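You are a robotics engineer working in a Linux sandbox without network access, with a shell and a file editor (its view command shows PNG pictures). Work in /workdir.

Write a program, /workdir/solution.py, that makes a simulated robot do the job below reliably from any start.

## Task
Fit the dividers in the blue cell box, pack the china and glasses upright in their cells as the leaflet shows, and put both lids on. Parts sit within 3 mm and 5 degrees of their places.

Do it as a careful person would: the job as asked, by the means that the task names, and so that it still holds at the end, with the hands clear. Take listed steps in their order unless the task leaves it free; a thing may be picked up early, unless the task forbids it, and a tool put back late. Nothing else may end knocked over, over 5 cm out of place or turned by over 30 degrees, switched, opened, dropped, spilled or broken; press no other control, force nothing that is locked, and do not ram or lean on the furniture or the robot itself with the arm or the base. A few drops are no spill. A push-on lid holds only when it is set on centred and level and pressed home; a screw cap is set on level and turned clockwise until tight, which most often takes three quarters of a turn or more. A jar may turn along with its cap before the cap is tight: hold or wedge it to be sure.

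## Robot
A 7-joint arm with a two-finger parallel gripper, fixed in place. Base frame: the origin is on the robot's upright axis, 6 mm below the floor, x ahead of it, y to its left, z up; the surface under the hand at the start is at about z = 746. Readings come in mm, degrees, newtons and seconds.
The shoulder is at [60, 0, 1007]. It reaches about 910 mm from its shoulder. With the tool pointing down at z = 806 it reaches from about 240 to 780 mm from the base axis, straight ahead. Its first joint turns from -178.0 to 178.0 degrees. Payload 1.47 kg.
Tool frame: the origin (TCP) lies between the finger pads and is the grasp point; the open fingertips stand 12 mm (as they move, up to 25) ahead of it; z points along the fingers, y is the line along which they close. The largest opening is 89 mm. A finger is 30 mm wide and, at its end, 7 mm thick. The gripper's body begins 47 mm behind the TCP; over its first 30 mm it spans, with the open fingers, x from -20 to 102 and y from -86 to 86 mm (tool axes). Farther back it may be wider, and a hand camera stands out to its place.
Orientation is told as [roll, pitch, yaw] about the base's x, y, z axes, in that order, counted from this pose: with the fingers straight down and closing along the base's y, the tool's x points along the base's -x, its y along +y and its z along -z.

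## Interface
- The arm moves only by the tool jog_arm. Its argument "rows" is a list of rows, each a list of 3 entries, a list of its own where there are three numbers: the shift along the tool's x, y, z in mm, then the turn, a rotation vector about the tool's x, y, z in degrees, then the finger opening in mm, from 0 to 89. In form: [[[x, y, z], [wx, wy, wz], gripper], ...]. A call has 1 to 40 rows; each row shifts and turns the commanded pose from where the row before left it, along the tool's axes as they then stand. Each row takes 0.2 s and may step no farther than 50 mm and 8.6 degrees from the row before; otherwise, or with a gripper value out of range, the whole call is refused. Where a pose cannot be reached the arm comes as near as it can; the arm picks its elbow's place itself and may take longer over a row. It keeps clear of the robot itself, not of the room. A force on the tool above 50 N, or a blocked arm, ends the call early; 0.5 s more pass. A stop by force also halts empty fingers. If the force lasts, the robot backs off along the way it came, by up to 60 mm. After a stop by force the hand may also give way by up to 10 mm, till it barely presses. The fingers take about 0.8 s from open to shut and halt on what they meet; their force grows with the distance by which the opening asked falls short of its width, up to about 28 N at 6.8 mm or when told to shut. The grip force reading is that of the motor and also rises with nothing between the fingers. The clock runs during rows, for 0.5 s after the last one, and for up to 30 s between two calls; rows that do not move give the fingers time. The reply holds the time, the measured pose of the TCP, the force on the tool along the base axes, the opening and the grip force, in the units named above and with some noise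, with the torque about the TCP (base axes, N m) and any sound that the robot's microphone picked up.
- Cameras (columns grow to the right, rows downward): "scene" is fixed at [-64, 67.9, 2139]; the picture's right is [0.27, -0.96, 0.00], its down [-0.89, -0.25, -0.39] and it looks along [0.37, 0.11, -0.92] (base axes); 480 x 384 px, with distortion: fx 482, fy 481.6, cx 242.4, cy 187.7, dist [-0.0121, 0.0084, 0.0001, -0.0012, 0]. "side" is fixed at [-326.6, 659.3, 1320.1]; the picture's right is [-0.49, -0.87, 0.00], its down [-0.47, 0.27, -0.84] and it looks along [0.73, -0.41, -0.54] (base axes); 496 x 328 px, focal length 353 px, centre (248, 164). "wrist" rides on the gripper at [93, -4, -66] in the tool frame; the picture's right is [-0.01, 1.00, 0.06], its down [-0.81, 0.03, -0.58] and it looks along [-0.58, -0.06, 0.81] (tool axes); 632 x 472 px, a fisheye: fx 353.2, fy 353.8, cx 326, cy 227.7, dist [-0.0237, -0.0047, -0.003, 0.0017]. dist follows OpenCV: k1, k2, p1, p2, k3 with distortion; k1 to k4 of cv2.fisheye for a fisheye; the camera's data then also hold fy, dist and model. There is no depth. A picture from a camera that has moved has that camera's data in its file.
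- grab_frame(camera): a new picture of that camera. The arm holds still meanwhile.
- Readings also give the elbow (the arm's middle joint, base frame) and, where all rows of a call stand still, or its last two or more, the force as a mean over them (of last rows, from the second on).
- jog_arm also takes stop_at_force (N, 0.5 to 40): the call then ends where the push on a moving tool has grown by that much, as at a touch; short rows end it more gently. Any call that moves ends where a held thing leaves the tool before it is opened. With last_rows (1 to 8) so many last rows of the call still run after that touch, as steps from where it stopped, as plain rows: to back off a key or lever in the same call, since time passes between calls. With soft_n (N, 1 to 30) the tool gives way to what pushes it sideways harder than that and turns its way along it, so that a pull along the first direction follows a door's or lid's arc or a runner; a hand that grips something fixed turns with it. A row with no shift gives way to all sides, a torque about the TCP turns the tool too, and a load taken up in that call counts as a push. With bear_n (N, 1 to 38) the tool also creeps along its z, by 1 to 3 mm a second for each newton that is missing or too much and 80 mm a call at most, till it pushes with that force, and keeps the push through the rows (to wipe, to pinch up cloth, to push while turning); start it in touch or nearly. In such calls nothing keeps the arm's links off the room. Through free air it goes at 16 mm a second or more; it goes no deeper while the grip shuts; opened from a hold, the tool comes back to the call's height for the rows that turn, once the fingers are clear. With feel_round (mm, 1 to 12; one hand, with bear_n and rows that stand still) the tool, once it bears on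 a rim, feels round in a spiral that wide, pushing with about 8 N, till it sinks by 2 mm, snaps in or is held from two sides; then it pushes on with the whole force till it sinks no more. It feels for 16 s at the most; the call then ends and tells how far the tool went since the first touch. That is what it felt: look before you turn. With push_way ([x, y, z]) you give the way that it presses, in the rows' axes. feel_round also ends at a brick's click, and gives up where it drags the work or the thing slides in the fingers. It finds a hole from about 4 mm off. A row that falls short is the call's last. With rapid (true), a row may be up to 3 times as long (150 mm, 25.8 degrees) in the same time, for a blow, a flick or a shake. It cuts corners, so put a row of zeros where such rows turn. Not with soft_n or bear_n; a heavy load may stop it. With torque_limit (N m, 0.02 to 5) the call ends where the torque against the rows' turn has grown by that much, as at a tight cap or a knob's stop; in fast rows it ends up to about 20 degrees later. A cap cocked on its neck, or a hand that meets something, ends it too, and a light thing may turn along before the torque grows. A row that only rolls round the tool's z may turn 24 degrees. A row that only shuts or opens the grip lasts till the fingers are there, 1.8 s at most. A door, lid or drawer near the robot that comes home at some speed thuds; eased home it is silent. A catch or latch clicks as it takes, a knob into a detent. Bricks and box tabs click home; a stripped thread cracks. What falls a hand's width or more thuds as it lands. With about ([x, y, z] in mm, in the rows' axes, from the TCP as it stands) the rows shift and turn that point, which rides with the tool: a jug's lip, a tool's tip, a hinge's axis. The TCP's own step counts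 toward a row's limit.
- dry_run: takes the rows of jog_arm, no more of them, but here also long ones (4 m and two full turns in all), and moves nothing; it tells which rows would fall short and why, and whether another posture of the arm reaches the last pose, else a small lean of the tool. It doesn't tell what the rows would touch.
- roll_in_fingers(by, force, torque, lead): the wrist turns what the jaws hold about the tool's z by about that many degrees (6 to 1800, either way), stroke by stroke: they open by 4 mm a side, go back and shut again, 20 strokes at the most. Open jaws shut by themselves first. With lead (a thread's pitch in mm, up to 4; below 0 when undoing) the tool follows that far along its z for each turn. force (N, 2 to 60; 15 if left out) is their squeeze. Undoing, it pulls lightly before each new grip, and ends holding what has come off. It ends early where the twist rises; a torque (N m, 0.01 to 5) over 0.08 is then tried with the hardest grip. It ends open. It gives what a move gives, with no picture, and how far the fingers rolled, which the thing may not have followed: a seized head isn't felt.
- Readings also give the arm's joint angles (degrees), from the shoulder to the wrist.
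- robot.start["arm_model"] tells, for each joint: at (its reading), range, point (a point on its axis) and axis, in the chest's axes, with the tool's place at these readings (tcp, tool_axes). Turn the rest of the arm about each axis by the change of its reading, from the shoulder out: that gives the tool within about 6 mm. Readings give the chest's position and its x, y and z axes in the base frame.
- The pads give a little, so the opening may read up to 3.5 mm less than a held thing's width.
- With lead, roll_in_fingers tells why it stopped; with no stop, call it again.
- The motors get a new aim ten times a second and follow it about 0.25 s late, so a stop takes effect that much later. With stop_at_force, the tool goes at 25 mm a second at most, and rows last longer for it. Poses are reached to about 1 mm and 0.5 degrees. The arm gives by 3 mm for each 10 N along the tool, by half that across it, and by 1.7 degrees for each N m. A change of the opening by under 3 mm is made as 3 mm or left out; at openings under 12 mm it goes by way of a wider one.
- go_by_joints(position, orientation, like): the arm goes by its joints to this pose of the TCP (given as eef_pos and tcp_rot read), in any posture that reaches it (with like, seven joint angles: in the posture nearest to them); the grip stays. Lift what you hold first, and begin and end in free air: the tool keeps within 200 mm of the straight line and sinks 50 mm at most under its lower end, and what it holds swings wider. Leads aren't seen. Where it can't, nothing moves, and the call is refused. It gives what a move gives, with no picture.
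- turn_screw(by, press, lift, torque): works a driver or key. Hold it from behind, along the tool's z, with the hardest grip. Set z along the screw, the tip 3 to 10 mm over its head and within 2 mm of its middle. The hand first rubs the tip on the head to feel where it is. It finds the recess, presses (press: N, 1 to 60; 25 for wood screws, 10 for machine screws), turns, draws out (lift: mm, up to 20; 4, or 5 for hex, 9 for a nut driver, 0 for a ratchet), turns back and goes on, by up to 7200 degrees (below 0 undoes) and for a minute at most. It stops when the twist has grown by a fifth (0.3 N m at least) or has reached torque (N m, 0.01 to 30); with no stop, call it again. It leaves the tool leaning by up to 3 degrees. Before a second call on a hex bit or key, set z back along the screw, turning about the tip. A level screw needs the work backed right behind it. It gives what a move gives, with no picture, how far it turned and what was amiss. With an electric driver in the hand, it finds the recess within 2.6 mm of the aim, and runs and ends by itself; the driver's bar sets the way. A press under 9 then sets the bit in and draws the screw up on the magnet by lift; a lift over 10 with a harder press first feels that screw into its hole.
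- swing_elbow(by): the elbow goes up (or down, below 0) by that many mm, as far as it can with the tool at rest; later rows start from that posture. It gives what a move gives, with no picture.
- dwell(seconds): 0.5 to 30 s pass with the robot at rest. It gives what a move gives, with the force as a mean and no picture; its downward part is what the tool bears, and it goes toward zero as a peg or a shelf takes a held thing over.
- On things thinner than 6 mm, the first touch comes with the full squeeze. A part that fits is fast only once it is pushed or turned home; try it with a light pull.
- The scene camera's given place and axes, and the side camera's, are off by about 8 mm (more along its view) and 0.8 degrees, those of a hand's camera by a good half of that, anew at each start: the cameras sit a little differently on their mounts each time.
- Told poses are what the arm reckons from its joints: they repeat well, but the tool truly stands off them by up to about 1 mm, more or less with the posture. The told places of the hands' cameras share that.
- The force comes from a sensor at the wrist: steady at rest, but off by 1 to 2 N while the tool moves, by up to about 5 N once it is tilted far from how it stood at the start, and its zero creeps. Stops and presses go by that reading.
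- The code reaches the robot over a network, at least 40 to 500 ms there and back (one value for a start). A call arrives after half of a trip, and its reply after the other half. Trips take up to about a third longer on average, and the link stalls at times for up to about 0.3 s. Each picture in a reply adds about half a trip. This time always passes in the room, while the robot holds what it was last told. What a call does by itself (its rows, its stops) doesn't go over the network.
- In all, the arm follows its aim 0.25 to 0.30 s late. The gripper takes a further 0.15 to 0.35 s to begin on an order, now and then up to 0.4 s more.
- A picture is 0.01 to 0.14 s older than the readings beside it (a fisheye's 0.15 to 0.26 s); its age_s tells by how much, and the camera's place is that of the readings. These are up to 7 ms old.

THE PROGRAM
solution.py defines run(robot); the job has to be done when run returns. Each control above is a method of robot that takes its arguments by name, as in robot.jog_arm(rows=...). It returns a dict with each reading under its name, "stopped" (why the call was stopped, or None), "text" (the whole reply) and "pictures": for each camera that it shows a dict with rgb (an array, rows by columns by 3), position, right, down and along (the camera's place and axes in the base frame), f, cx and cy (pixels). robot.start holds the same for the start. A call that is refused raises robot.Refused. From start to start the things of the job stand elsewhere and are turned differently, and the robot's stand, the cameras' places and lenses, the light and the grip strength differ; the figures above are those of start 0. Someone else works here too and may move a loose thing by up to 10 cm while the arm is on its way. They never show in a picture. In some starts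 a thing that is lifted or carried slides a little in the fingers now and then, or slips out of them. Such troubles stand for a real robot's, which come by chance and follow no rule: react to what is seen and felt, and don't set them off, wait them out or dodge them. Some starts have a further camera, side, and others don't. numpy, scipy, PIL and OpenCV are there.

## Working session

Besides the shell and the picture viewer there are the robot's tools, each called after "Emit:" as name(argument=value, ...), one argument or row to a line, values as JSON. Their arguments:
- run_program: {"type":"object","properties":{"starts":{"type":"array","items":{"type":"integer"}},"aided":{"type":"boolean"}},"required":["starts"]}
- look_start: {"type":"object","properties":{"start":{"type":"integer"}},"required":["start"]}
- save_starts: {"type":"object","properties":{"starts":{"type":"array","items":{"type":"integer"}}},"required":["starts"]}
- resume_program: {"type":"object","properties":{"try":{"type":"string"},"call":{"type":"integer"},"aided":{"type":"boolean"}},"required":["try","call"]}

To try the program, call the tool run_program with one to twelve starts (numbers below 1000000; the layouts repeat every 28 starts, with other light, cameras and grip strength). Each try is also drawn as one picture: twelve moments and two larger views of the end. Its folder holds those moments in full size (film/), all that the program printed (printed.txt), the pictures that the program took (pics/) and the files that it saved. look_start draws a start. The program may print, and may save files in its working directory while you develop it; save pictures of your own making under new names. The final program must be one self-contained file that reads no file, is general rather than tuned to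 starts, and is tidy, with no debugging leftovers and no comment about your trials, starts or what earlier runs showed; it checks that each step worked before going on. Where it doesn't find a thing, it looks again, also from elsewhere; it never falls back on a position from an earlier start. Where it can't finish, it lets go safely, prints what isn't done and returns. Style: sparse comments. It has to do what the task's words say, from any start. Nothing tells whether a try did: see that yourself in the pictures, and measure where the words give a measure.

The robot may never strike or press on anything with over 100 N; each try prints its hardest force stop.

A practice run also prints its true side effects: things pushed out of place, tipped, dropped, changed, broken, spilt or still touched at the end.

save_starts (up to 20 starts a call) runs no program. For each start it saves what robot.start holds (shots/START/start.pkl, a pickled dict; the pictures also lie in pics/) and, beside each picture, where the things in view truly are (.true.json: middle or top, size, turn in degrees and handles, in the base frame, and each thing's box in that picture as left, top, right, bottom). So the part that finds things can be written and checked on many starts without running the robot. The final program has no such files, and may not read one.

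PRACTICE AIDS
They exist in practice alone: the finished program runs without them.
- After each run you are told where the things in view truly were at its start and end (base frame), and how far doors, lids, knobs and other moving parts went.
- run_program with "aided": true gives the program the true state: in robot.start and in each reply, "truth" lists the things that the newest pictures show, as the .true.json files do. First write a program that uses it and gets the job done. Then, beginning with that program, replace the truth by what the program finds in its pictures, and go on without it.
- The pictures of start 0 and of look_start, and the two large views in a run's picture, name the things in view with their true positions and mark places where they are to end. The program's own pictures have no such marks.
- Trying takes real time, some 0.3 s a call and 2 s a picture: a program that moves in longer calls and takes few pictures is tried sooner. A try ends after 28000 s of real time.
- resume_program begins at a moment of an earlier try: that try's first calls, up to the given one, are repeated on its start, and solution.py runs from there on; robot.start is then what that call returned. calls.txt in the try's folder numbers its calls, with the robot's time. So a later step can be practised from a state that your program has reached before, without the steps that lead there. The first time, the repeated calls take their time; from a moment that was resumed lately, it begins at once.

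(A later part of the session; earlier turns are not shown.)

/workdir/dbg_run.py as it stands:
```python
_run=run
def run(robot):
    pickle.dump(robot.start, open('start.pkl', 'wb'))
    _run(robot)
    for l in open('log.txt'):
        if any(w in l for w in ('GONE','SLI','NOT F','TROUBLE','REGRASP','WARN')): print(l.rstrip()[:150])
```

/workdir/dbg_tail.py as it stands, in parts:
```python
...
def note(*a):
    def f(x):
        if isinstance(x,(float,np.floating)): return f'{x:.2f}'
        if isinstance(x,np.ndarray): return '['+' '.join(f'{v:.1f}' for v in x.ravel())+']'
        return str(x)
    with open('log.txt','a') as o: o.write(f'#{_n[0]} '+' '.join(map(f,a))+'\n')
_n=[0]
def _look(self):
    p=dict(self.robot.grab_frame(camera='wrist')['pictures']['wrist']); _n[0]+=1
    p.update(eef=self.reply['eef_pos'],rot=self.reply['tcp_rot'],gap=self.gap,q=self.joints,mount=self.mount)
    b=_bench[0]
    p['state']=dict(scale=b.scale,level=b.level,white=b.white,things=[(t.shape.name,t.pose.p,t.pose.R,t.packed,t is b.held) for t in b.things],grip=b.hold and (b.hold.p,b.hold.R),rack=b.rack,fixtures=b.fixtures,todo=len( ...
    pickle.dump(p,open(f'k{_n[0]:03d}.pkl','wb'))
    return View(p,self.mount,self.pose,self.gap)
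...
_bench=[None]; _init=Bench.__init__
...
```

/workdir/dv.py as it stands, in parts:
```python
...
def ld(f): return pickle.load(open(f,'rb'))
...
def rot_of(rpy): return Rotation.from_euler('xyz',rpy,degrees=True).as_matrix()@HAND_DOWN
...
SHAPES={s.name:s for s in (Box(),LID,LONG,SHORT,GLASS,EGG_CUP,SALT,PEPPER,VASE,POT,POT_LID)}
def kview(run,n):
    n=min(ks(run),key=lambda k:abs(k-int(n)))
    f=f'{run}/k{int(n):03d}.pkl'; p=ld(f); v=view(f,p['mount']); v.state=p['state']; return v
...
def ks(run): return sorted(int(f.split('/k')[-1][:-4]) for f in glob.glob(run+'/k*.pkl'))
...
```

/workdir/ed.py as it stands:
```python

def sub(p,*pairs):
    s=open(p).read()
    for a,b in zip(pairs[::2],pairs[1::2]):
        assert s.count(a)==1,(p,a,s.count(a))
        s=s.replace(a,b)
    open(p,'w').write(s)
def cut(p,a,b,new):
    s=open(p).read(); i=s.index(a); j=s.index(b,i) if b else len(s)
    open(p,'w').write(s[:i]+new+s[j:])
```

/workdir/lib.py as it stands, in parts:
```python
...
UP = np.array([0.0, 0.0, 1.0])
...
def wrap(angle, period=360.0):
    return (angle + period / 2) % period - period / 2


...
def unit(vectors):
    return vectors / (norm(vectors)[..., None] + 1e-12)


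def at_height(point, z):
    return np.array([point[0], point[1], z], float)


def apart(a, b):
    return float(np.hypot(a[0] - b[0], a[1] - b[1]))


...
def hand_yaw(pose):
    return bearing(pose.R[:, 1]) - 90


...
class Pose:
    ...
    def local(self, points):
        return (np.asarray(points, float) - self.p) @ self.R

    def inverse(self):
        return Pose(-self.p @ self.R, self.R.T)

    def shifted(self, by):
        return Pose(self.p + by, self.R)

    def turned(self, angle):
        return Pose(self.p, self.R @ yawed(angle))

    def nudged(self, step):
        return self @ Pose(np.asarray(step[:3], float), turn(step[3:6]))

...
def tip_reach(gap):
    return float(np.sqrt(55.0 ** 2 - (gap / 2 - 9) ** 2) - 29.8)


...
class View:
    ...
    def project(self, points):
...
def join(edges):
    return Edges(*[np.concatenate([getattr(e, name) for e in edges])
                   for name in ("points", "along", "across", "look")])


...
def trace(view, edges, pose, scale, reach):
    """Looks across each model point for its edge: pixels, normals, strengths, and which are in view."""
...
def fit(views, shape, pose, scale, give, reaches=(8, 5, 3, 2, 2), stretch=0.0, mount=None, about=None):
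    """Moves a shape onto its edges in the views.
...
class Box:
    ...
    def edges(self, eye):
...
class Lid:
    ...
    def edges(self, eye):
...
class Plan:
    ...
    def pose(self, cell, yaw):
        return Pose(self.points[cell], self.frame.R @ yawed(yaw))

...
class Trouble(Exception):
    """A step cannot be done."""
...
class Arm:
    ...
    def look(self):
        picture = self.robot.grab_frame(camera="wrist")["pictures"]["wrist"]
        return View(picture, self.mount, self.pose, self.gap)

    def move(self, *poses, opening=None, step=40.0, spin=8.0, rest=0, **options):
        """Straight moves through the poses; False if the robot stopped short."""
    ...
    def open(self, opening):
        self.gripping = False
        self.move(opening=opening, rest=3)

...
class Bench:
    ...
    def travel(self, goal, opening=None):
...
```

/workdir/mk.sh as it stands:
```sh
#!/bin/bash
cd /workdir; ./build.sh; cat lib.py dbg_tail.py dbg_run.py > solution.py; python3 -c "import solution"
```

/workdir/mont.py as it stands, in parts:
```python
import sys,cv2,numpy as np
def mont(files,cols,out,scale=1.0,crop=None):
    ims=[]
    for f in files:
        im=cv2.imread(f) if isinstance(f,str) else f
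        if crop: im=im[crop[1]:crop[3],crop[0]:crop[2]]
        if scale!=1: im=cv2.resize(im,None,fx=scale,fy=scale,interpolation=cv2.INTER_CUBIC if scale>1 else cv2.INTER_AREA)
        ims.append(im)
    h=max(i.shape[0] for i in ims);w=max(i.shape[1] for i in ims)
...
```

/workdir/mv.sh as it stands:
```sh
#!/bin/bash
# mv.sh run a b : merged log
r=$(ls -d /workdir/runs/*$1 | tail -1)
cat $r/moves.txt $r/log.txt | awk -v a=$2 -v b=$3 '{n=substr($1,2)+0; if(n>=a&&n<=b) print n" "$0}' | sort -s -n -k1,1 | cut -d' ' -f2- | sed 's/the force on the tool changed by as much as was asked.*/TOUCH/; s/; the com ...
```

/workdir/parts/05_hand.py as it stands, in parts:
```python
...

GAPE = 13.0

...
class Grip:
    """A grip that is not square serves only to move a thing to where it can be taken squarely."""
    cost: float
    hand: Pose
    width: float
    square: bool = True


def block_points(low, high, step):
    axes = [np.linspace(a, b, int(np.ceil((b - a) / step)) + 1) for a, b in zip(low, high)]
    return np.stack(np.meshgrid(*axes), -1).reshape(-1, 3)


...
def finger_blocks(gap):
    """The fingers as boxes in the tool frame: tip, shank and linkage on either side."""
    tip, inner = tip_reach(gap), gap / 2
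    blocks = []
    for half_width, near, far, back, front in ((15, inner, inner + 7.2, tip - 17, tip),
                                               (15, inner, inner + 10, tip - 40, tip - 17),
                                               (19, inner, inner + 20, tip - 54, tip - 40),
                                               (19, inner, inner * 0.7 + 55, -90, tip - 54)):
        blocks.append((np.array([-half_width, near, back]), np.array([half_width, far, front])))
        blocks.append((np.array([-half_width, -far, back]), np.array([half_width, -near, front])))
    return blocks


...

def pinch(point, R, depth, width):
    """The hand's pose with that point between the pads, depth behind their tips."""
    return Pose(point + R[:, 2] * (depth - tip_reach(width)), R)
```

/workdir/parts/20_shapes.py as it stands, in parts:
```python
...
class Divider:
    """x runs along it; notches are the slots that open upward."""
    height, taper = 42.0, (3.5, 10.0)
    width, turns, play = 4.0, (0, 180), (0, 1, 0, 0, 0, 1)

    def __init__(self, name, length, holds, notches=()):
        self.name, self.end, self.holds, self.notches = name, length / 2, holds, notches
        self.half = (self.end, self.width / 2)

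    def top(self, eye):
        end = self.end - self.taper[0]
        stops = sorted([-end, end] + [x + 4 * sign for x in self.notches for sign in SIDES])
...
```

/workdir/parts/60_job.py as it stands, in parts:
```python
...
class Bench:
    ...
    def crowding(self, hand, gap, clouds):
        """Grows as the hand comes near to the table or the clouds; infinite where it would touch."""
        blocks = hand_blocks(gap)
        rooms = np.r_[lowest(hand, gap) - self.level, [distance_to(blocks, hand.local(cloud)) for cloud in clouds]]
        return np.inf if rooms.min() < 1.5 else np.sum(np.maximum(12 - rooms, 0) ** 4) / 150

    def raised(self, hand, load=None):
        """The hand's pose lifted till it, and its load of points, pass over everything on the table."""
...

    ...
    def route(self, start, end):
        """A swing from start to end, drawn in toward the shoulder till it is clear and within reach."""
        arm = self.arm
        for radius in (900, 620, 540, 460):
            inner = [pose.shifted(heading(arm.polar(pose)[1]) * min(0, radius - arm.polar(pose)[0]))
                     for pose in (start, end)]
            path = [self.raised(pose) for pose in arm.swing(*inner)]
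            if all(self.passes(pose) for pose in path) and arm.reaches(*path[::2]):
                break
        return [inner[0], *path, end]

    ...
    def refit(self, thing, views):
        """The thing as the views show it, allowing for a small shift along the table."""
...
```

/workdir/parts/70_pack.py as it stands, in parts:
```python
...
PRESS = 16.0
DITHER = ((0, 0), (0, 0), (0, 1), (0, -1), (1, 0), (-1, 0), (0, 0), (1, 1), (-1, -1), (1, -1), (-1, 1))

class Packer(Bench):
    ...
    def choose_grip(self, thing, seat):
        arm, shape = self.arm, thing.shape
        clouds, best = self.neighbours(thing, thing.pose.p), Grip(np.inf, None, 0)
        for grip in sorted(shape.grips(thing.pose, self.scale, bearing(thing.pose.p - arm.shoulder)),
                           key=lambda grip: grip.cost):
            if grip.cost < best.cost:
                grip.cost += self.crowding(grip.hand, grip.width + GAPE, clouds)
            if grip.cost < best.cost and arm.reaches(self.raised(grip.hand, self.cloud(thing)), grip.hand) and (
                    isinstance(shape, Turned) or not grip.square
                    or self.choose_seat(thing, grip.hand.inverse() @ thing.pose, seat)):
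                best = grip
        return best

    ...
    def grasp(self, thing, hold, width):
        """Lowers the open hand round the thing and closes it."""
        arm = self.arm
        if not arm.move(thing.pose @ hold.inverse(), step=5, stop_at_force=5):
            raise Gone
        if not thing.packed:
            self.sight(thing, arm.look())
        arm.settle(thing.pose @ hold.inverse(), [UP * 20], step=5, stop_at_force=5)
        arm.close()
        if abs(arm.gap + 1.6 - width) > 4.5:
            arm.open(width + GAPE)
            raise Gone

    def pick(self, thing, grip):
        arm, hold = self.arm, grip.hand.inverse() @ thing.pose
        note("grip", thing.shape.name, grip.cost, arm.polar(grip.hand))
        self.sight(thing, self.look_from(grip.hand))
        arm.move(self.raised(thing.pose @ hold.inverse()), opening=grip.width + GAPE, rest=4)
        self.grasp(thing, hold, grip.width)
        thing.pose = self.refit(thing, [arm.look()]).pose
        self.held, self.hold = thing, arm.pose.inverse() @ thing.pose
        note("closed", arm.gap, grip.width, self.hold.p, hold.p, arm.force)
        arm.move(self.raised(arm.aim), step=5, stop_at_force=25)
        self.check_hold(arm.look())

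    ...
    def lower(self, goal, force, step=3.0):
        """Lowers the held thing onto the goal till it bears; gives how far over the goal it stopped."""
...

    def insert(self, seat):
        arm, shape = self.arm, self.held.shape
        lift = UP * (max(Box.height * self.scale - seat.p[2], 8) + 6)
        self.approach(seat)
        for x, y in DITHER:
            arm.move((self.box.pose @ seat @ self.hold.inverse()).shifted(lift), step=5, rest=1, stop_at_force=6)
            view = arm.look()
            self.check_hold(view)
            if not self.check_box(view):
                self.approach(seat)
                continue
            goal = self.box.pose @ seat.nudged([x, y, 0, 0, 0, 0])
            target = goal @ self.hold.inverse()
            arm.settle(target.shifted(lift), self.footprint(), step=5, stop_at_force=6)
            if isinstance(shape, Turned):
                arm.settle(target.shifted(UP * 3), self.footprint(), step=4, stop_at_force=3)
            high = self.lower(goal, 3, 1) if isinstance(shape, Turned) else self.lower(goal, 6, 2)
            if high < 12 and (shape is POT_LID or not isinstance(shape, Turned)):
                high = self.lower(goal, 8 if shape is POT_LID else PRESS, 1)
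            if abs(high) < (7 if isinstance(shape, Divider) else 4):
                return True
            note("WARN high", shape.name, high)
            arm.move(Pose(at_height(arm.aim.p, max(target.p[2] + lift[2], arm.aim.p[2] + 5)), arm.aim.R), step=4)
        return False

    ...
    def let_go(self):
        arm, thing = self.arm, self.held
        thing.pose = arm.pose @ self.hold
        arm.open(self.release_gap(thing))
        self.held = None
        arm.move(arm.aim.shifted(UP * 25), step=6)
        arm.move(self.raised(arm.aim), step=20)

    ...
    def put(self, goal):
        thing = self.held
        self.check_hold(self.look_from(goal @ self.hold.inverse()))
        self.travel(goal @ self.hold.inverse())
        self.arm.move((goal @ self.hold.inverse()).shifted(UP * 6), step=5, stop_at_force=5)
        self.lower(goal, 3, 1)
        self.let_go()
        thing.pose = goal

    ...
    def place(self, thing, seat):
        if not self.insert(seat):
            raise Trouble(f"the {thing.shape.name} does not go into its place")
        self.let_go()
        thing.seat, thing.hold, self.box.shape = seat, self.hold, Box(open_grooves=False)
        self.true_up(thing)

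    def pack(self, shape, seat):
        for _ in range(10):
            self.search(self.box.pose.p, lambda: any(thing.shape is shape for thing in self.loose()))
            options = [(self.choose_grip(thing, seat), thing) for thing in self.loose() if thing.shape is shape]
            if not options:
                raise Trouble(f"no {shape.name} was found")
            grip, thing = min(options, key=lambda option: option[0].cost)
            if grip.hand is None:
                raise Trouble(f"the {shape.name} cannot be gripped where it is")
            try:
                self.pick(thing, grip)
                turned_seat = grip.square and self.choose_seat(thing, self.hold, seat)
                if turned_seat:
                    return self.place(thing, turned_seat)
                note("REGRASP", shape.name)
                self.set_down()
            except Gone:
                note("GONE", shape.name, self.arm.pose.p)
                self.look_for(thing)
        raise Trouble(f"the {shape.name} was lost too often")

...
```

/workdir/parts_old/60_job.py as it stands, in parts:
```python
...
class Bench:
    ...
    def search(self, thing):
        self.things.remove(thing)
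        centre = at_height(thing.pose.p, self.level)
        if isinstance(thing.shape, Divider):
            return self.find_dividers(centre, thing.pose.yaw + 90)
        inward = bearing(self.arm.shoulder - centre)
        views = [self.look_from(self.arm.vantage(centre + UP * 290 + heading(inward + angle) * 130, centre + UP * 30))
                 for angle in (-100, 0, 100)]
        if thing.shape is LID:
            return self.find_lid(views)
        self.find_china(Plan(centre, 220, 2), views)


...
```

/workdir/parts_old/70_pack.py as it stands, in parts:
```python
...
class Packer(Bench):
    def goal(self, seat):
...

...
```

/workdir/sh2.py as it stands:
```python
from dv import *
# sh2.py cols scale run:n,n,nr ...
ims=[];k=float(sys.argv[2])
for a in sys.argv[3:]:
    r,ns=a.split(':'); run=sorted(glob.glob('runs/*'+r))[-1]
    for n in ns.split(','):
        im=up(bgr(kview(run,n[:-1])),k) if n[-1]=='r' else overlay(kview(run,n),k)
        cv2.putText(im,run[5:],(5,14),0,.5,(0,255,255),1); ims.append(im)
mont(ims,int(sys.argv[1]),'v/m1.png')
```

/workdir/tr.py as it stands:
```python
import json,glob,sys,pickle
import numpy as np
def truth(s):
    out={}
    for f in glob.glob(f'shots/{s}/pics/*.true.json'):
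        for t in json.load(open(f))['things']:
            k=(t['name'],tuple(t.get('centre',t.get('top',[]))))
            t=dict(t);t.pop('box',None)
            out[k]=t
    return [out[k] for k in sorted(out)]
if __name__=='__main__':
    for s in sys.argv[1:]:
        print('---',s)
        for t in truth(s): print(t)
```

View /workdir/v/m1.png

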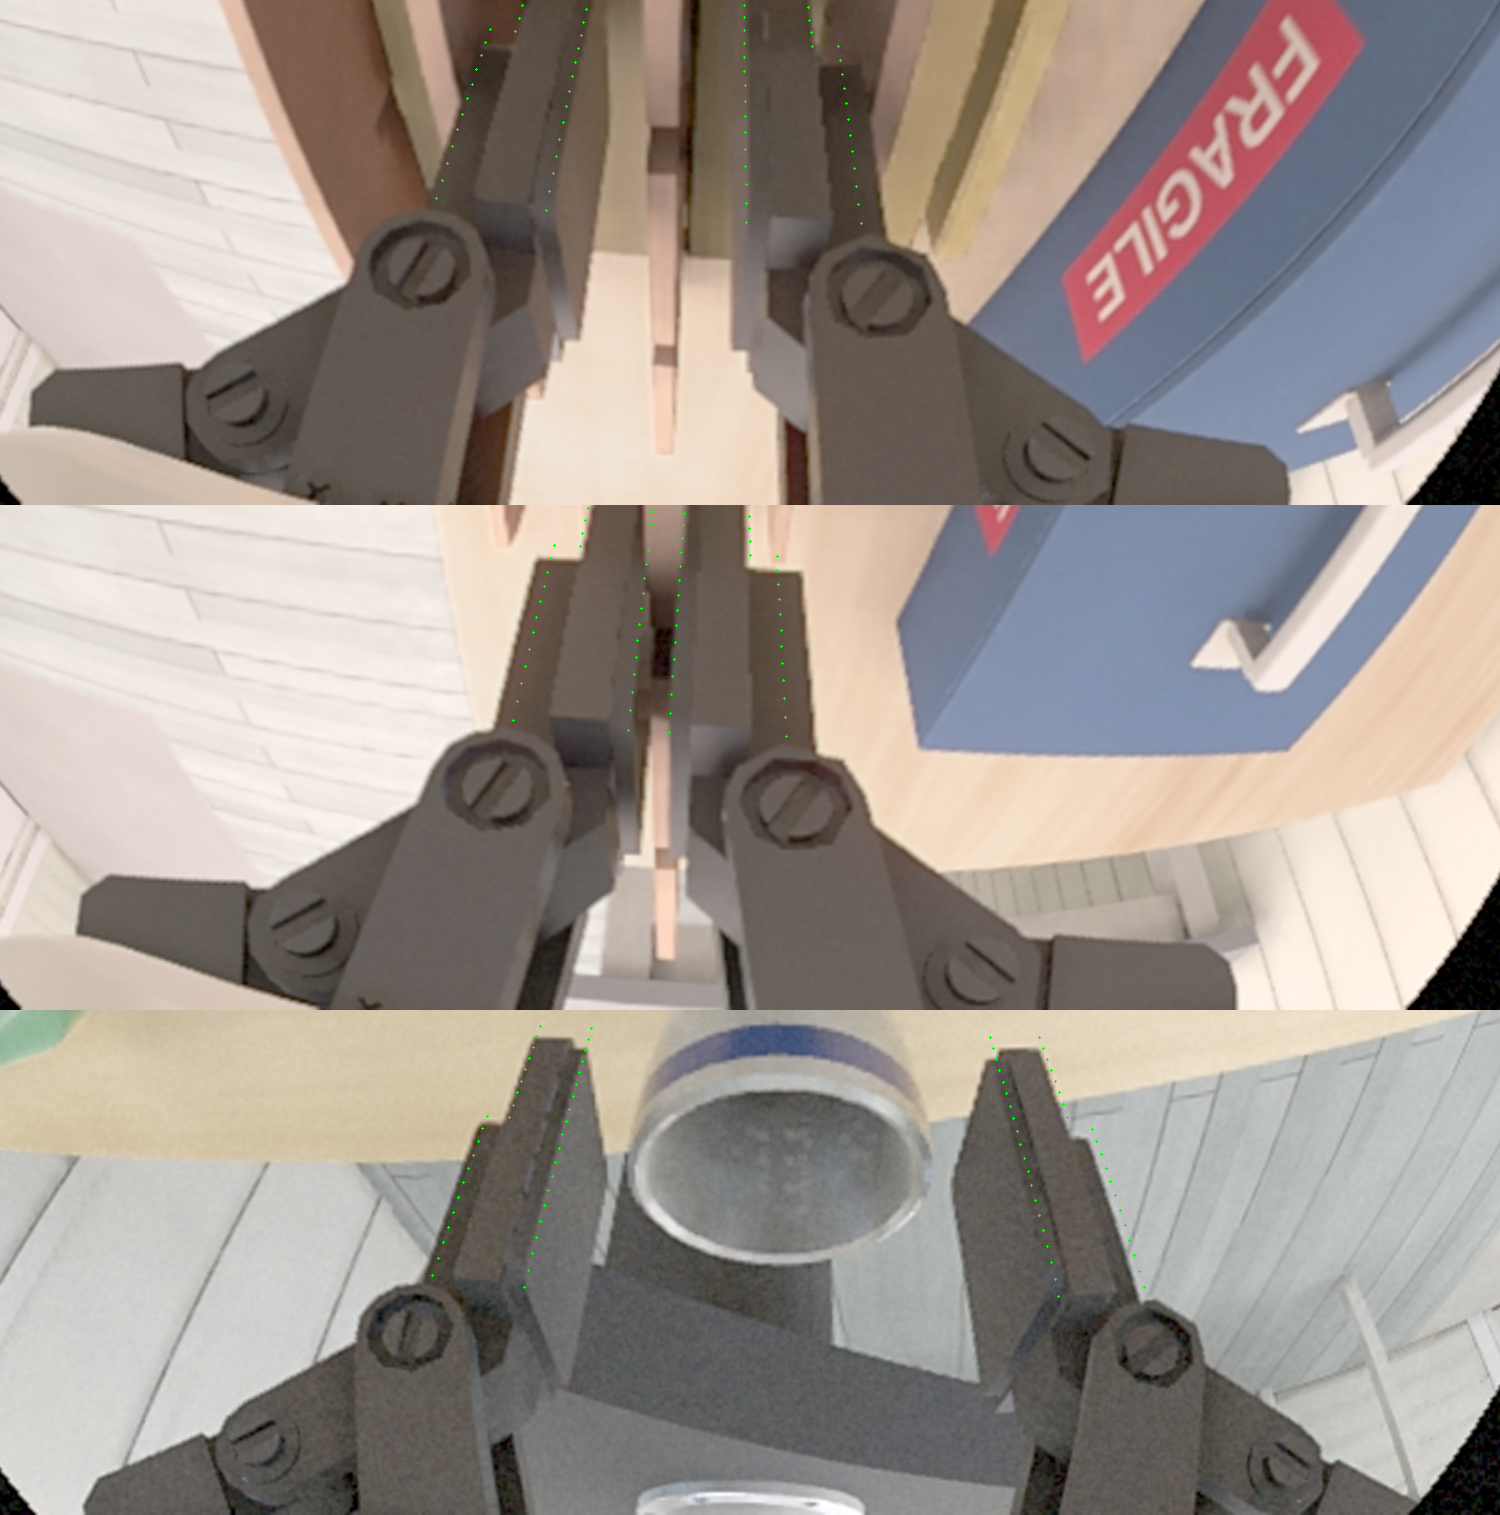

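```bash
cd /workdir && cat > t39.py <<'E'
from dv import *
import re
def vecs(l): return [np.array(x.split(),float) for x in re.findall(r'\[([-\d. ]+)\]',l)]
for run in sorted(glob.glob('runs/'+sys.argv[1]+'*')):
    mv={}
    for l in open(run+'/moves.txt'):
        a=re.findall(r'\[([-\d., ]+)\]',l); mv[int(l.split()[0][1:])]=Pose(np.array(eval(a[0])),rot_of(eval(a[1])))
    out=[];K=ks(run)
    for l in open(run+'/log.txt'):
        w=l.split(); n=int(w[0][1:])
        if w[1]=='grip': name=w[2]; out.append('|'*(name in('long','short')))
        if w[1]=='lowered' and w[2]=='6' and name in('long','short'):
            k=[k for k in K if k>n]
            if not k: continue
            st=ld(f'{run}/k{k[0]:03d}.pkl')['state']; hold=Pose(*st['grip']); B=Pose(*st['things'][0][1:3])
            P=B.inverse()@mv[n]@hold; hy=wrap(hold.yaw,180); high=vecs(l)[0][2]
            dy=vecs(l)[0]@mv[n].R[:,1]
            out.append('%.1f/%.1f e%.1f/%.1f%s'%(hold.p[1],hy,dy,-wrap(P.yaw,90),'' if high<7 else '=X%d'%high))
    print(run[-2:],' '.join(x for x in out if x))
E
python3 t39.py 01[567]
```

```text
34 | 0.1/-0.0 e-0.7/-0.1 | 0.8/-0.3 e-0.7/0.2 | 1.1/-0.1 e-0.3/-0.5=X37 1.2/-0.3 e-0.3/0.0=X37 1.3/-0.1 e0.1/0.0 | 0.6/0.1 e-0.0/0.1 | 1.1/-0.2 e0.1/-0.0=X36 1.0/-0.2 e0.3/-0.0=X36 1.1/-0.2 e0.4/-0.1
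37 | -0.4/0.0 e-0.2/-0.1 | -0.4/0.1 e-0.1/0.2 | 0.3/-0.1 e-0.3/0.0 | 0.0/0.1 e-0.6/-0.1 | -0.1/-0.1 e0.5/-0.3
41 | 0.2/-0.0 e-0.4/-0.1 | -0.3/-0.1 e-0.5/-0.2 | 0.3/-0.2 e-0.3/-0.2 | 0.4/-0.3 e0.3/0.1 | 0.1/-0.3 e0.0/0.1
43 | -0.3/0.1 e0.1/-0.0 | -0.3/0.0 e-0.3/0.3 | 0.4/-0.0 e0.1/0.2 | 0.5/-0.2 e0.0/-0.1 | 0.2/-0.0 e-0.0/0.1
35 | -0.2/-0.1 e-0.4/-0.2 | -0.4/-0.1 e-0.4/0.1 | -0.3/0.5 e0.1/-0.3=X37 -0.0/0.2 e0.2/-0.0 | 0.3/-0.0 e0.6/-0.1 | -0.3/0.1 e0.1/0.0
36 | 0.8/0.0 e-0.4/-0.1 | 0.6/-0.0 e0.0/0.1 | 1.2/0.1 e-0.0/-0.2 | 0.5/0.0 e0.3/-0.2 | | | | | 0.2/0.2 e0.2/0.3=X39 0.4/0.3 e-0.0/0.1=X20 0.5/-0.1 e0.7/0.1=X37 0.4/-0.3 e0.3/-0.2=X36 0.6/-0.4 e0.6/-0.3=X35 0.5/-0.4 e0.6/-0.4=X34 0.5/-0.7 e0.4/-0.0=X33 0.6/-0.8 e0.7/-0.4=X29 0.3/-1.1 e0.4/0.1=X28 0.6/-1.1 e-0.5/-0.0=X27 0.3/-1.5 e0.3/-0.3=X27
38 | -0.5/-0.1 e0.1/0.2 | -0.7/-0.1 e-0.3/-0.1 | -0.4/-0.1 e0.3/0.0=X36 -0.5/-0.1 e0.1/0.1 | -0.4/-0.1 e-0.3/0.2 | -0.4/-0.1 e-0.0/-0.0
39 | -0.3/0.1 e-0.6/-0.0 | 0.2/0.0 e-0.6/0.2 | 0.2/0.2 e-0.2/-0.0 | 0.2/0.1 e-0.2/0.1 | 0.0/0.0 e0.4/-0.2
40 | -0.6/0.1 e-0.4/-0.0 | -0.2/-0.0 e-0.2/-0.0 | 0.3/-0.1 e0.3/-0.3 | | 0.2/0.4 e-0.7/-0.0 | 0.1/-0.1 e-0.2/-0.1
42 | -0.7/0.0 e-0.2/-0.1 | -1.1/0.1 e-0.5/0.0 | -0.6/-0.1 e-0.2/-0.0 | -0.2/-0.1 e-0.1/0.0 | -0.3/-0.2 e0.2/0.1
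36 | 0.5/0.0 e-0.5/-0.3 | -0.7/0.9 e0.2/-0.0=X36 -0.7/1.0 e-0.0/0.1=X36 -0.7/1.0 e0.0/0.4=X36 -0.6/1.1 e0.2/-0.0=X36 -0.5/1.1 e0.2/0.3=X36 -0.7/1.1 e0.3/0.2=X35 -0.5/1.2 e0.1/0.2=X36 -0.5/1.1 e-0.3/0.2=X19 -0.6/0.9 e-0.4/0.0=X20 -0.5/0.9 e0.1/-0.2=X20 -0.4/0.7 e-0.5/0.1=X20
37 | -0.6/-0.0 e0.0/-0.1 | -0.6/-0.0 e-0.1/0.1 | -0.5/-0.1 e0.2/0.0 | -0.5/-0.0 e0.2/0.0 | -0.7/-0.0 e0.4/-0.1
40 | 0.4/-0.5 e-0.4/0.1=X40 -0.2/-0.1 e-0.3/0.1 | 0.5/-0.3 e0.3/0.2 | -0.0/-0.0 e0.0/-0.2=X40 0.2/0.0 e0.0/-0.2 | 0.2/0.1 e-0.0/-0.0 | 0.4/-0.1 e0.4/0.1
44 | 0.1/-0.1 e-0.4/0.2 | 0.3/0.1 e-0.5/0.1 | -0.3/0.4 e-0.4/-0.1 | -0.6/0.4 e-0.1/-0.1=X36 -0.4/0.5 e-0.6/0.1 | -0.4/0.5 e-0.1/-0.1=X36 -0.6/0.5 e0.1/-0.3=X37 -0.6/0.5 e-0.7/-0.1=X37 -0.2/0.4 e-0.4/0.1
45 | -0.3/0.1 e-0.2/0.2 | -0.4/0.0 e-0.8/0.1 | -0.3/-0.1 e-0.4/-0.2 | -0.2/-0.1 e-0.1/0.1 | -0.2/-0.0 e0.1/0.1
46 | 0.6/0.1 e0.4/0.1 | 0.5/0.3 e0.1/-0.0 | 0.8/0.0 e0.6/-0.0 | 0.9/-0.1 e0.3/-0.1 | 0.8/-0.2 e-0.2/0.2=X37 1.1/-0.0 e0.0/0.2
47 | 0.3/0.1 e-0.8/0.2 | 0.4/-0.1 e-0.3/-0.1 | 0.3/0.1 e0.2/0.3 | 0.3/0.1 e0.1/0.2 | 0.3/0.1 e-0.5/0.0
48 | -0.7/-0.0 e-0.6/0.1 | -1.0/0.2 e-0.5/-0.1 | -0.9/-0.1 e0.3/-0.2=X37 -0.8/0.0 e0.4/0.2 | -1.0/0.1 e-0.4/0.1=X40 -0.6/-0.0 e0.3/-0.1 | -0.7/-0.2 e-0.0/-0.2
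```

```bash
cd /workdir && cat > t40.py <<'E'
from dv import *
import re
def vecs(l): return [np.array(x.split(),float) for x in re.findall(r'\[([-\d. ]+)\]',l)]
names=sys.argv[1].split(',')
shape=SHAPES[names[0]]
D=[]
for run in sorted(glob.glob('runs/01[567]*')):
    mv={}
    for l in open(run+'/moves.txt'):
        a=re.findall(r'\[([-\d., ]+)\]',l); mv[int(l.split()[0][1:])]=Pose(np.array(eval(a[0])),rot_of(eval(a[1])))
    cur=[];K=ks(run)
    for l in open(run+'/log.txt'):
        w=l.split(); n=int(w[0][1:])
        if w[1]=='grip': cur=[]; ok=any(' '+x+' ' in l for x in names) and ('pot lid' in l)==('pot lid' in names) and abs(vecs(l)[0][5])<1
        if w[1] in('closed','hold') and ok: cur.append(n)
        if w[1]=='SLID' and abs(vecs(l)[0][2]+2)>1: ok=False
        if w[1]=='lowered': rel=mv[n]
        if w[1]=='placed' and cur and ok:
            V=[kview(run,k) for k in cur[:2]]; H=Pose(*V[1].state['grip'])
            st=ld(f'{run}/k{min(k for k in K if k>n):03d}.pkl')['state']
            p=min((t[1] for t in st['things'] if t[3] and t[0] in names),key=lambda p:apart(p,rel.p))
            off=(at_height(p-(rel@H).p,0)@rel.R)
            if abs(off[1])<2.5: D.append([V,H.shifted([off[0],0,0]),st['scale'],off[0]])
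            cur=[]
def residual(sh,show=True):
    R=[]
    for V,H,s,_ in D:
        v=V[0]; f=fit([v],sh,v.hand@H,s,[4,4,.3,0,0,0],(6,4,3,2,2)); P=v.hand.inverse()@f.pose
        v=V[1]; pads=v.hand.nudged([0,0,tip_reach(v.gap)-8,0,0,0]); g=fit([v],sh,v.hand@P,s,sh.play,(10,7,4,3,2,2),about=pads)
        R.append(np.r_[P.p-H.p,f.quality,v.hand.local(g.pose.p)-P.p,g.quality])
    R=np.array(R); print(len(R),'table',np.median(R,0)[:4],np.std(R,0)[0].round(2),'hand',np.median(R,0)[4:]); return R
R=residual(shape)
if len(sys.argv)<3: sys.exit()
m=np.median(R[:,0])
S=[(v,v.hand@H.shifted([r[0]-m,r[1],0]),s) for (V,H,s,_),r in zip(D,R) for v in V if r[3]>.45][:50]
shape=replace(shape,**eval('dict('+sys.argv[2]+')')); n=len(shape.profile)
def make(x):
    prof=np.c_[x[:n],x[n:2*n]]
    rings=tuple(prof[list(shape.profile[:,1]).index(z),1] if z in shape.profile[:,1] else x[2*n+1+i] for i,z in enumerate(shape.rings))
    return replace(shape,profile=prof,rings=rings,mouth=x[2*n]*(shape.mouth>0))
def score(sh):
    t=0
    for v,P,s in S:
        e=sh.edges(P.local(v.pose.p)/s); px,nm,st,vis=trace(v,e,P,s,4)
        m=np.sum((v.project(P(e.points*s))-px)*nm,-1); t+=np.sum(st*np.exp(-.5*(m/1.5)**2))/vis.sum()
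    return t/len(S)
x=np.r_[shape.profile.T.ravel(),shape.mouth,shape.rings]
for st in (.4,.3,.2,.1):
    best=score(make(x))
    for k in range(len(x)):
        if k==n: continue
        for sg in (1,-1):
            while True:
                y=x.copy(); y[k]+=sg*st*(1.5 if k>n else 1)
                if np.any(np.diff(y[n:2*n])<=.05): break
                s=score(make(y))
                if s>best+1e-3: best,x=s,y
                else: break
print(best,make(x).profile.round(1).tolist(),make(x).mouth,make(x).rings); residual(make(x))
E
(python3 t40.py "salt shaker,pepper shaker" "profile=[(18,0),(19.8,3),(19.1,27.5),(17.4,39),(14.8,50.7),(15,64),(7.4,70.2)],rings=(50.7,64)" > /tmp/a.txt &  for n in glass vase pot "pot lid"; do echo $n; python3 t40.py "$n"; done; python3 t40.py "egg cup" "profile=[(18.5,0),(19.2,2.5),(9,6),(7.5,9),(7.5,18),(11,23),(17.4,31),(19.4,41.5),(20.2,61.2)],rings=(51.7,57.8)"; wait; cat /tmp/a.txt)
```

```text
glass
54 table [-0.25 -0.   -0.07  0.81] 0.52 hand [-0.01  0.12  0.02  0.81]
vase
12 table [ 0.2  -0.01 -0.09  0.65] 0.66 hand [-0.1   0.13 -0.38  0.72]
pot
13 table [ 0.1  -0.   -0.07  0.89] 0.33 hand [0.08 0.08 0.11 0.91]
pot lid
54 table [-1.16  0.    0.04  0.86] 0.71 hand [ 0.8  -0.03 -0.36  0.88]
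0.8657960717874066 [[18.8, 0.0], [19.2, 1.9], [9.0, 6.0], [7.5, 9.0], [7.5, 18.0], [11.0, 23.0], [17.8, 31.6], [19.8, 42.0], [20.3, 60.9]] 17.650000000000002 (np.float64(51.7), np.float64(57.65))
54 table [-0.14 -0.03  0.05  0.86] 0.7 hand [ 0.67 -0.03 -0.31  0.89]
25 table [-0.72 -0.01 -0.04  0.73] 1.03 hand [ 0.34 -0.06 -0.27  0.83]
0.7453296049506456 [[19.6, 0.0], [19.7, 0.6], [19.1, 26.9], [17.4, 39.0], [16.2, 50.7], [14.6, 63.4], [6.2, 70.2]] 0.0 (np.float64(50.7), np.float64(63.4))
25 table [-0.3  -0.03  0.04  0.7 ] 1.08 hand [ 0.17  0.14 -0.41  0.71]Traceback (most recent call last):
  File "/workdir/t40.py", line 20, in <module>
    st=ld(f'{run}/k{min(k for k in K if k>n):03d}.pkl')['state']
                    ~~~^^^^^^^^^^^^^^^^^^^^^
ValueError: min() iterable argument is empty
```

```bash
cd /workdir && f(){ ./mv.sh $1 $2 $3 170 | sed 's/q=.*\]//; s/ t=[0-9.]*//; s/gf=[0-9.]*//; s/T=\[[^]]*\]//' | cut -c1-120; }; f 017_start40 714 821 | grep -E "lid|^#7(3[0-3]|4[7-9]|50|6[6-9]|7[0-2]) "; python3 sh2.py 2 1.1 017_start40:717,729,732,773
```

```text
#714 placed pot lid [0.5 0.7 3.0] [0.8 0.4 -3.0] [0.0 0.0 0.0] 0.97
#714 grip box lid 216.00 [827.7 23.0 836.1 271.5 36.0 -0.0 0.0]
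#717 sight box lid [828.5 321.7 732.5] [0.0 -4.1 0.0] 0.39 0.07 0.63
#717 GONE box lid [822.0 322.6 888.3]
#728 found box lid [788.6 360.4 732.5] -65.31 0.00 0.88
#728 grip box lid 180.00 [806.8 26.3 835.6 268.4 30.0 -0.0 -0.0]
#730 [782.1,358.7,884.5] [29.9,0,-65.0] F=[0.6,0.2,0.6]  gap=88.8    
#731 sight box lid [788.8 360.3 732.4] [0.3 -0.0 -0.1] -0.02 0.93 0.68
#732 [783.2,357.3,884.7] [29.9,0,-65.3] F=[0.5,0,0.5]  gap=30.0    
#733 [782.9,358,858.3] [29.9,0,-65.3] F=[0.6,0.1,0.4]  gap=29.7   row 7: TOUCH
#733 GONE box lid [782.9 358.0 858.3]
#745 found box lid [789.5 360.9 732.5] -65.31 0.00 0.88
#745 grip box lid 180.00 [808.0 26.3 835.6 268.4 30.0 -0.0 -0.0]
#747 [783.4,357.8,884.8] [30,-0.3,-65.5] F=[0.6,0.3,0.3]  gap=88.8    
#748 sight box lid [789.8 360.8 732.5] [0.2 -0.1 0.0] -0.02 0.93 0.67
#749 [784.8,358.3,884.7] [29.9,0.2,-65.0] F=[0.5,0.3,0.8]  gap=29.7    
#750 [784.3,357.9,858.6] [29.8,0.1,-65.0] F=[0.6,0.4,0.7]  gap=29.7   row 7: TOUCH
#750 GONE box lid [784.3 357.9 858.6]
#762 found box lid [790.6 361.4 732.5] -65.29 0.00 0.87
#762 grip box lid 180.00 [809.2 26.3 835.6 268.4 30.0 -0.0 -0.0]
#765 sight box lid [790.8 361.5 732.4] [0.2 0.1 -0.1] -0.02 0.92 0.67
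#766 [785.2,358.9,885.4] [29.9,-0.5,-65.3] F=[0.5,0.2,0.6]  gap=30.0    
#767 [785.1,359.2,835.1] [29.8,0,-65.3] F=[0.7,0.4,0.6]  gap=30.0    
#768 sight box lid [792.2 362.3 732.5] [1.4 0.8 0.0] 0.04 0.88 0.47
#769 [786.3,359.6,835.5] [29.8,0,-65.3] F=[0.6,0.5,0.7]  gap=30.0    
#770 [786.4,359.5,835.2] [29.8,0,-65.3] F=[0.4,0.3,0.7]  gap=19.5    
#771 closed 19.50 16.84 [0.2 -45.1 92.5] [-0.0 -46.2 92.3] [0.4 0.3 0.7]
#772 [786.1,359.4,951.1] [30,0.2,-65.3] F=[0.3,0.4,-1.4]  gap=19.5    
#773 hold box lid [-0.1 0.2 -0.1] [-0.1 -0.3 -0.0] 0.88 0.88 19.50
#773 REGRASP box lid
#776 hold box lid [-0.0 -0.0 -0.1] [0.1 0.2 0.0] 0.85 0.89 19.50
#783 grip box lid 0.00 [639.7 78.0 836.0 177.0 0.0 0.0 0.0]
#788 sight box lid [194.6 625.2 732.4] [1.3 -0.4 -0.1] 0.21 0.89 0.70
#791 sight box lid [195.3 625.8 733.1] [0.7 0.6 0.7] 0.24 0.65 0.59
#796 hold box lid [-0.1 -0.5 0.2] [-0.3 0.1 -0.0] 0.78 0.95 16.80
#799 hold box lid [-0.4 0.1 -0.1] [0.1 -0.0 -0.0] 0.94 0.96 16.80
#803 hold box lid [0.0 0.4 -0.2] [-0.0 0.0 -0.0] 0.92 0.97 16.80
#819 placed box lid [0.5 0.4 0.4] [-0.5 0.4 -0.4] [-0.2 -0.1 -0.1] 0.70
```

View /workdir/v/m1.png

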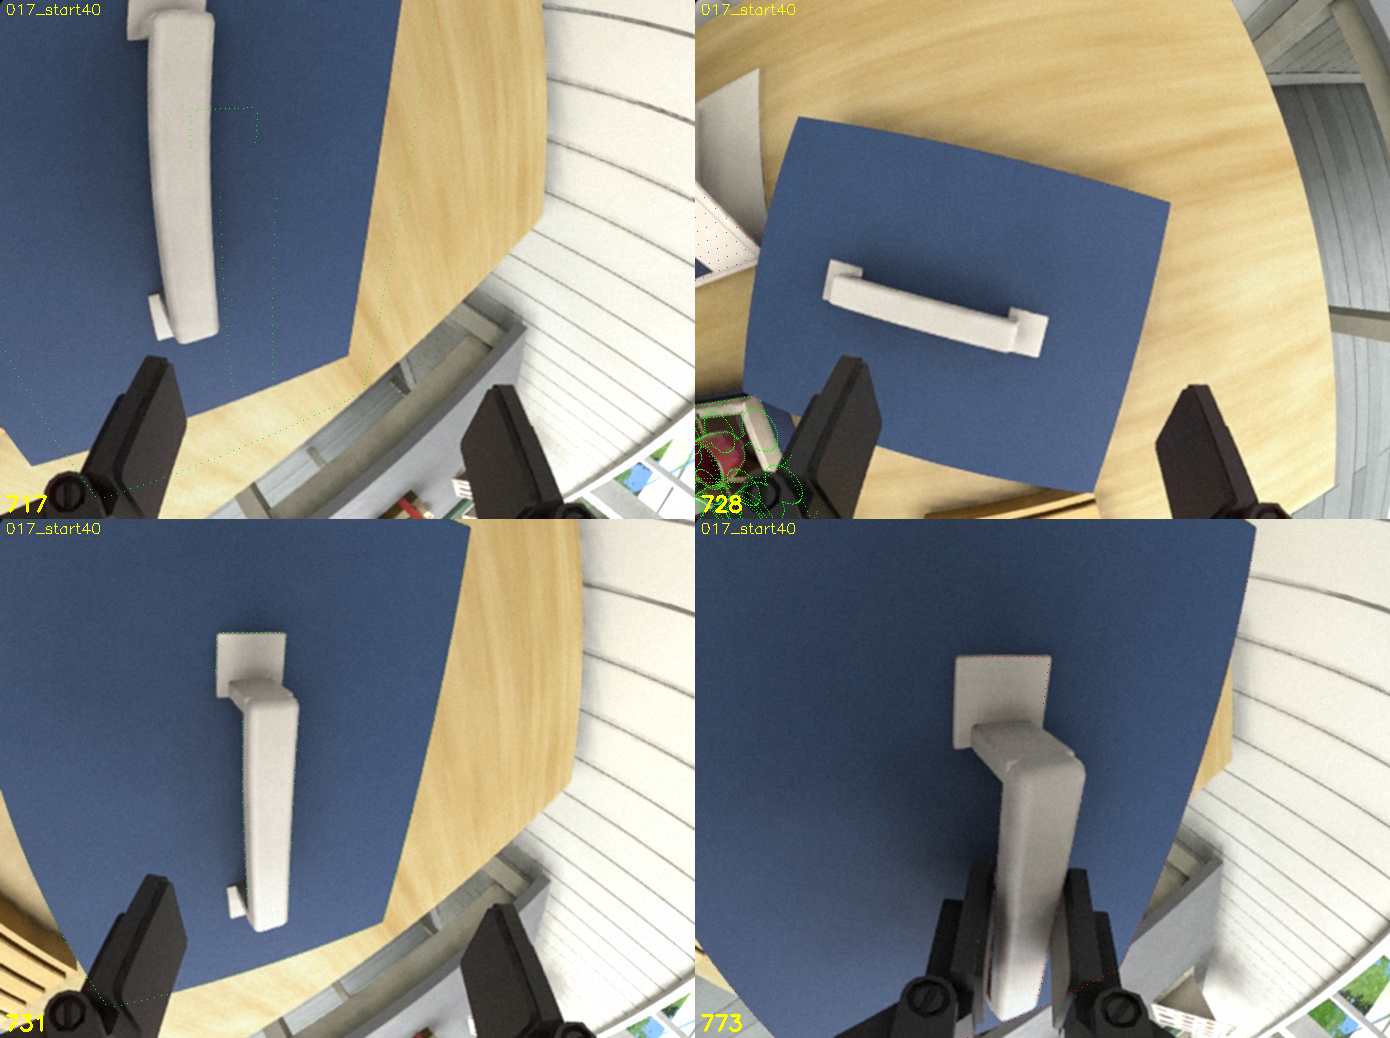

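```bash
cd /workdir && python3 - <<'E'
from ed import *
p='parts/05_hand.py'
sub(p,'''    square: bool = True

''','''    square: bool = True

    @property
    def opening(self):
        return self.width + GAPE if self.width > 10 else NARROWEST

''','GAPE = 13.0','GAPE, NARROWEST = 13.0, 12.5',
'tip, shank and linkage','plate, rib and linkage',
'''(15, inner, inner + 7.2, tip - 17, tip),
                                               (15, inner, inner + 10, tip - 40, tip - 17),''','''(15, inner, inner + 7.2, tip - 40, tip),
                                               (7, inner, inner + 13.2, tip - 40, tip - 7),''',
'''def pinch(''','''def backed(hand):
    """The hand's pose drawn a little upward along its pads."""
    return hand.shifted(25 * unit(UP - hand.R[2, 1] * hand.R[:, 1]))


def pinch(''')
sub('parts/20_shapes.py','(0, 1, 0, 0, 0, 1)','(0, 1, 0, 0, 0, 0)')
sub('parts/60_job.py','rooms.min() < 1.5','rooms.min() < 1')
p='parts/70_pack.py'
sub(p,'self.crowding(grip.hand, grip.width + GAPE, clouds)','self.crowding(grip.hand, grip.opening, clouds)',
'''        arm = self.arm
        if not arm.move(thing.pose @ hold.inverse(), step=5, stop_at_force=5):''','''        arm, hand, opening = self.arm, thing.pose @ hold.inverse(), self.arm.opening
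        if not arm.move(backed(hand), hand, step=5, stop_at_force=5):''',
'arm.open(width + GAPE)','arm.open(max(opening, arm.gap + 7))',
'arm.move(self.raised(thing.pose @ hold.inverse()), opening=grip.width + GAPE, rest=4)','arm.move(self.raised(backed(thing.pose @ hold.inverse())), opening=grip.opening, rest=4)',
'''        thing.pose = self.refit(thing, [arm.look()]).pose
''','''        if isinstance(thing.shape, Divider):
            thing.pose = thing.pose.turned(wrap(hand_yaw(arm.pose) - thing.pose.yaw, 180))
        else:
            thing.pose = self.refit(thing, [arm.look()]).pose
''',
'arm.move(arm.aim.shifted(UP * 25), step=6)','arm.move(backed(arm.aim), step=6)',
'DITHER = ((0, 0), (0, 0), (0, 1), (0, -1), (1, 0), (-1, 0), (0, 0), (1, 1), (-1, -1), (1, -1), (-1, 1))',
'DITHER = ((0, 0, 0), (0, 0, 0), (0, 0.6, 0), (0, -0.6, 0), (2, 0, 0), (-2, 0, 0), (0, 0, 0.4), (0, 0, -0.4))',
'for x, y in DITHER','for x, y, yaw in DITHER','[x, y, 0, 0, 0, 0]','[x, y, 0, 0, 0, yaw]',
'''            raise Trouble(f"the {thing.shape.name} does not go into its place")
''','''            note("WARN put back", thing.shape.name)
            self.put(thing.pose)
            raise Gone
''','was lost too often','could not be put in its place')
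open('dbg_tail.py','a').write('''
def _truth(b,reply):
    for t in reply.get('truth') or []:
        m=np.array(t.get('middle',[0,0,0]),float)
        if apart(m,b.arm.pose.p)<12 or apart(m,(b.arm.pose@b.arm.camera).p)<12:
            note('truth',t.get('name'),m,b.arm.pose.local(m),b.box and b.box.pose.local(m))
_op=Arm.open
def _open(self,o):
    if 'truth' in self.robot.start: note('before'); self.look()
    _op(self,o)
    if 'truth' in self.robot.start: note('opened'); self.look()
Arm.open=_open
''')
sub('dbg_tail.py',"p=dict(self.robot.grab_frame(camera='wrist')['pictures']['wrist']); _n[0]+=1","r=self.robot.grab_frame(camera='wrist'); p=dict(r['pictures']['wrist']); _n[0]+=1; p['truth']=r.get('truth'); _truth(_bench[0],r)")
E
./mk.sh; head -c 700 $(ls shots/0/pics/*wrist*.true.json shots/0/*.true.json 2>/dev/null | head -1); cat tr.py
```

```text
{"time_s": 0.0, "things": [{"name": "long divider", "centre": [715.0, 5.0, 767.0], "size": [220.0, 4.0, 42.0], "yaw": 147.0, "tilt": 0, "foot_top_z": [746.0, 788.0], "box": [234, 275, 302, 366]}, {"name": "long divider", "centre": [676.0, -48.0, 773.0], "size": [220.0, 4.0, 42.0], "yaw": 150.0, "tilt": 0, "foot_top_z": [752.0, 794.0], "box": [231, 255, 257, 304]}, {"name": "short divider", "centre": [688.0, -26.0, 773.0], "size": [166.0, 4.0, 42.0], "yaw": 150.0, "tilt": 0, "foot_top_z": [752.0, 794.0], "box": [237, 274, 267, 327]}, {"name": "short divider", "centre": [664.0, -69.0, 773.0], "size": [166.0, 4.0, 42.0], "yaw": 150.0, "tilt": 0, "foot_top_z": [752.0, 794.0]}, {"name": "short diimport json,glob,sys,pickle
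import numpy as np
def truth(s):
    out={}
    for f in glob.glob(f'shots/{s}/pics/*.true.json'):
        for t in json.load(open(f))['things']:
            k=(t['name'],tuple(t.get('centre',t.get('top',[]))))
            t=dict(t);t.pop('box',None)
            out[k]=t
    return [out[k] for k in sorted(out)]
if __name__=='__main__':
    for s in sys.argv[1:]:
        print('---',s)
        for t in truth(s): print(t)
```

```bash
cd /workdir && python3 - <<'E'
from ed import *
sub('dbg_tail.py',"t.get('middle',[0,0,0])","t.get('centre',[0,0,0])","b.box.pose.local(m))","b.box.pose.local(m),t.get('tilt'))")
sub('parts/70_pack.py','''        self.travel(goal @ self.hold.inverse())
        self.arm.move((goal @ self.hold.inverse()).shifted(UP * 6), step=5, stop_at_force=5)
        self.lower(goal, 3, 1)
''','''        for x, y, yaw in DITHER:
            target = goal.nudged([x, y, 0, 0, 0, yaw]) @ self.hold.inverse()
            self.travel(target)
            self.arm.move(target.shifted(UP * 6), step=5, stop_at_force=5)
            if self.lower(goal, 3, 1) < 7:
                break
''')
E
./mk.sh
```

```text
(no output)
```

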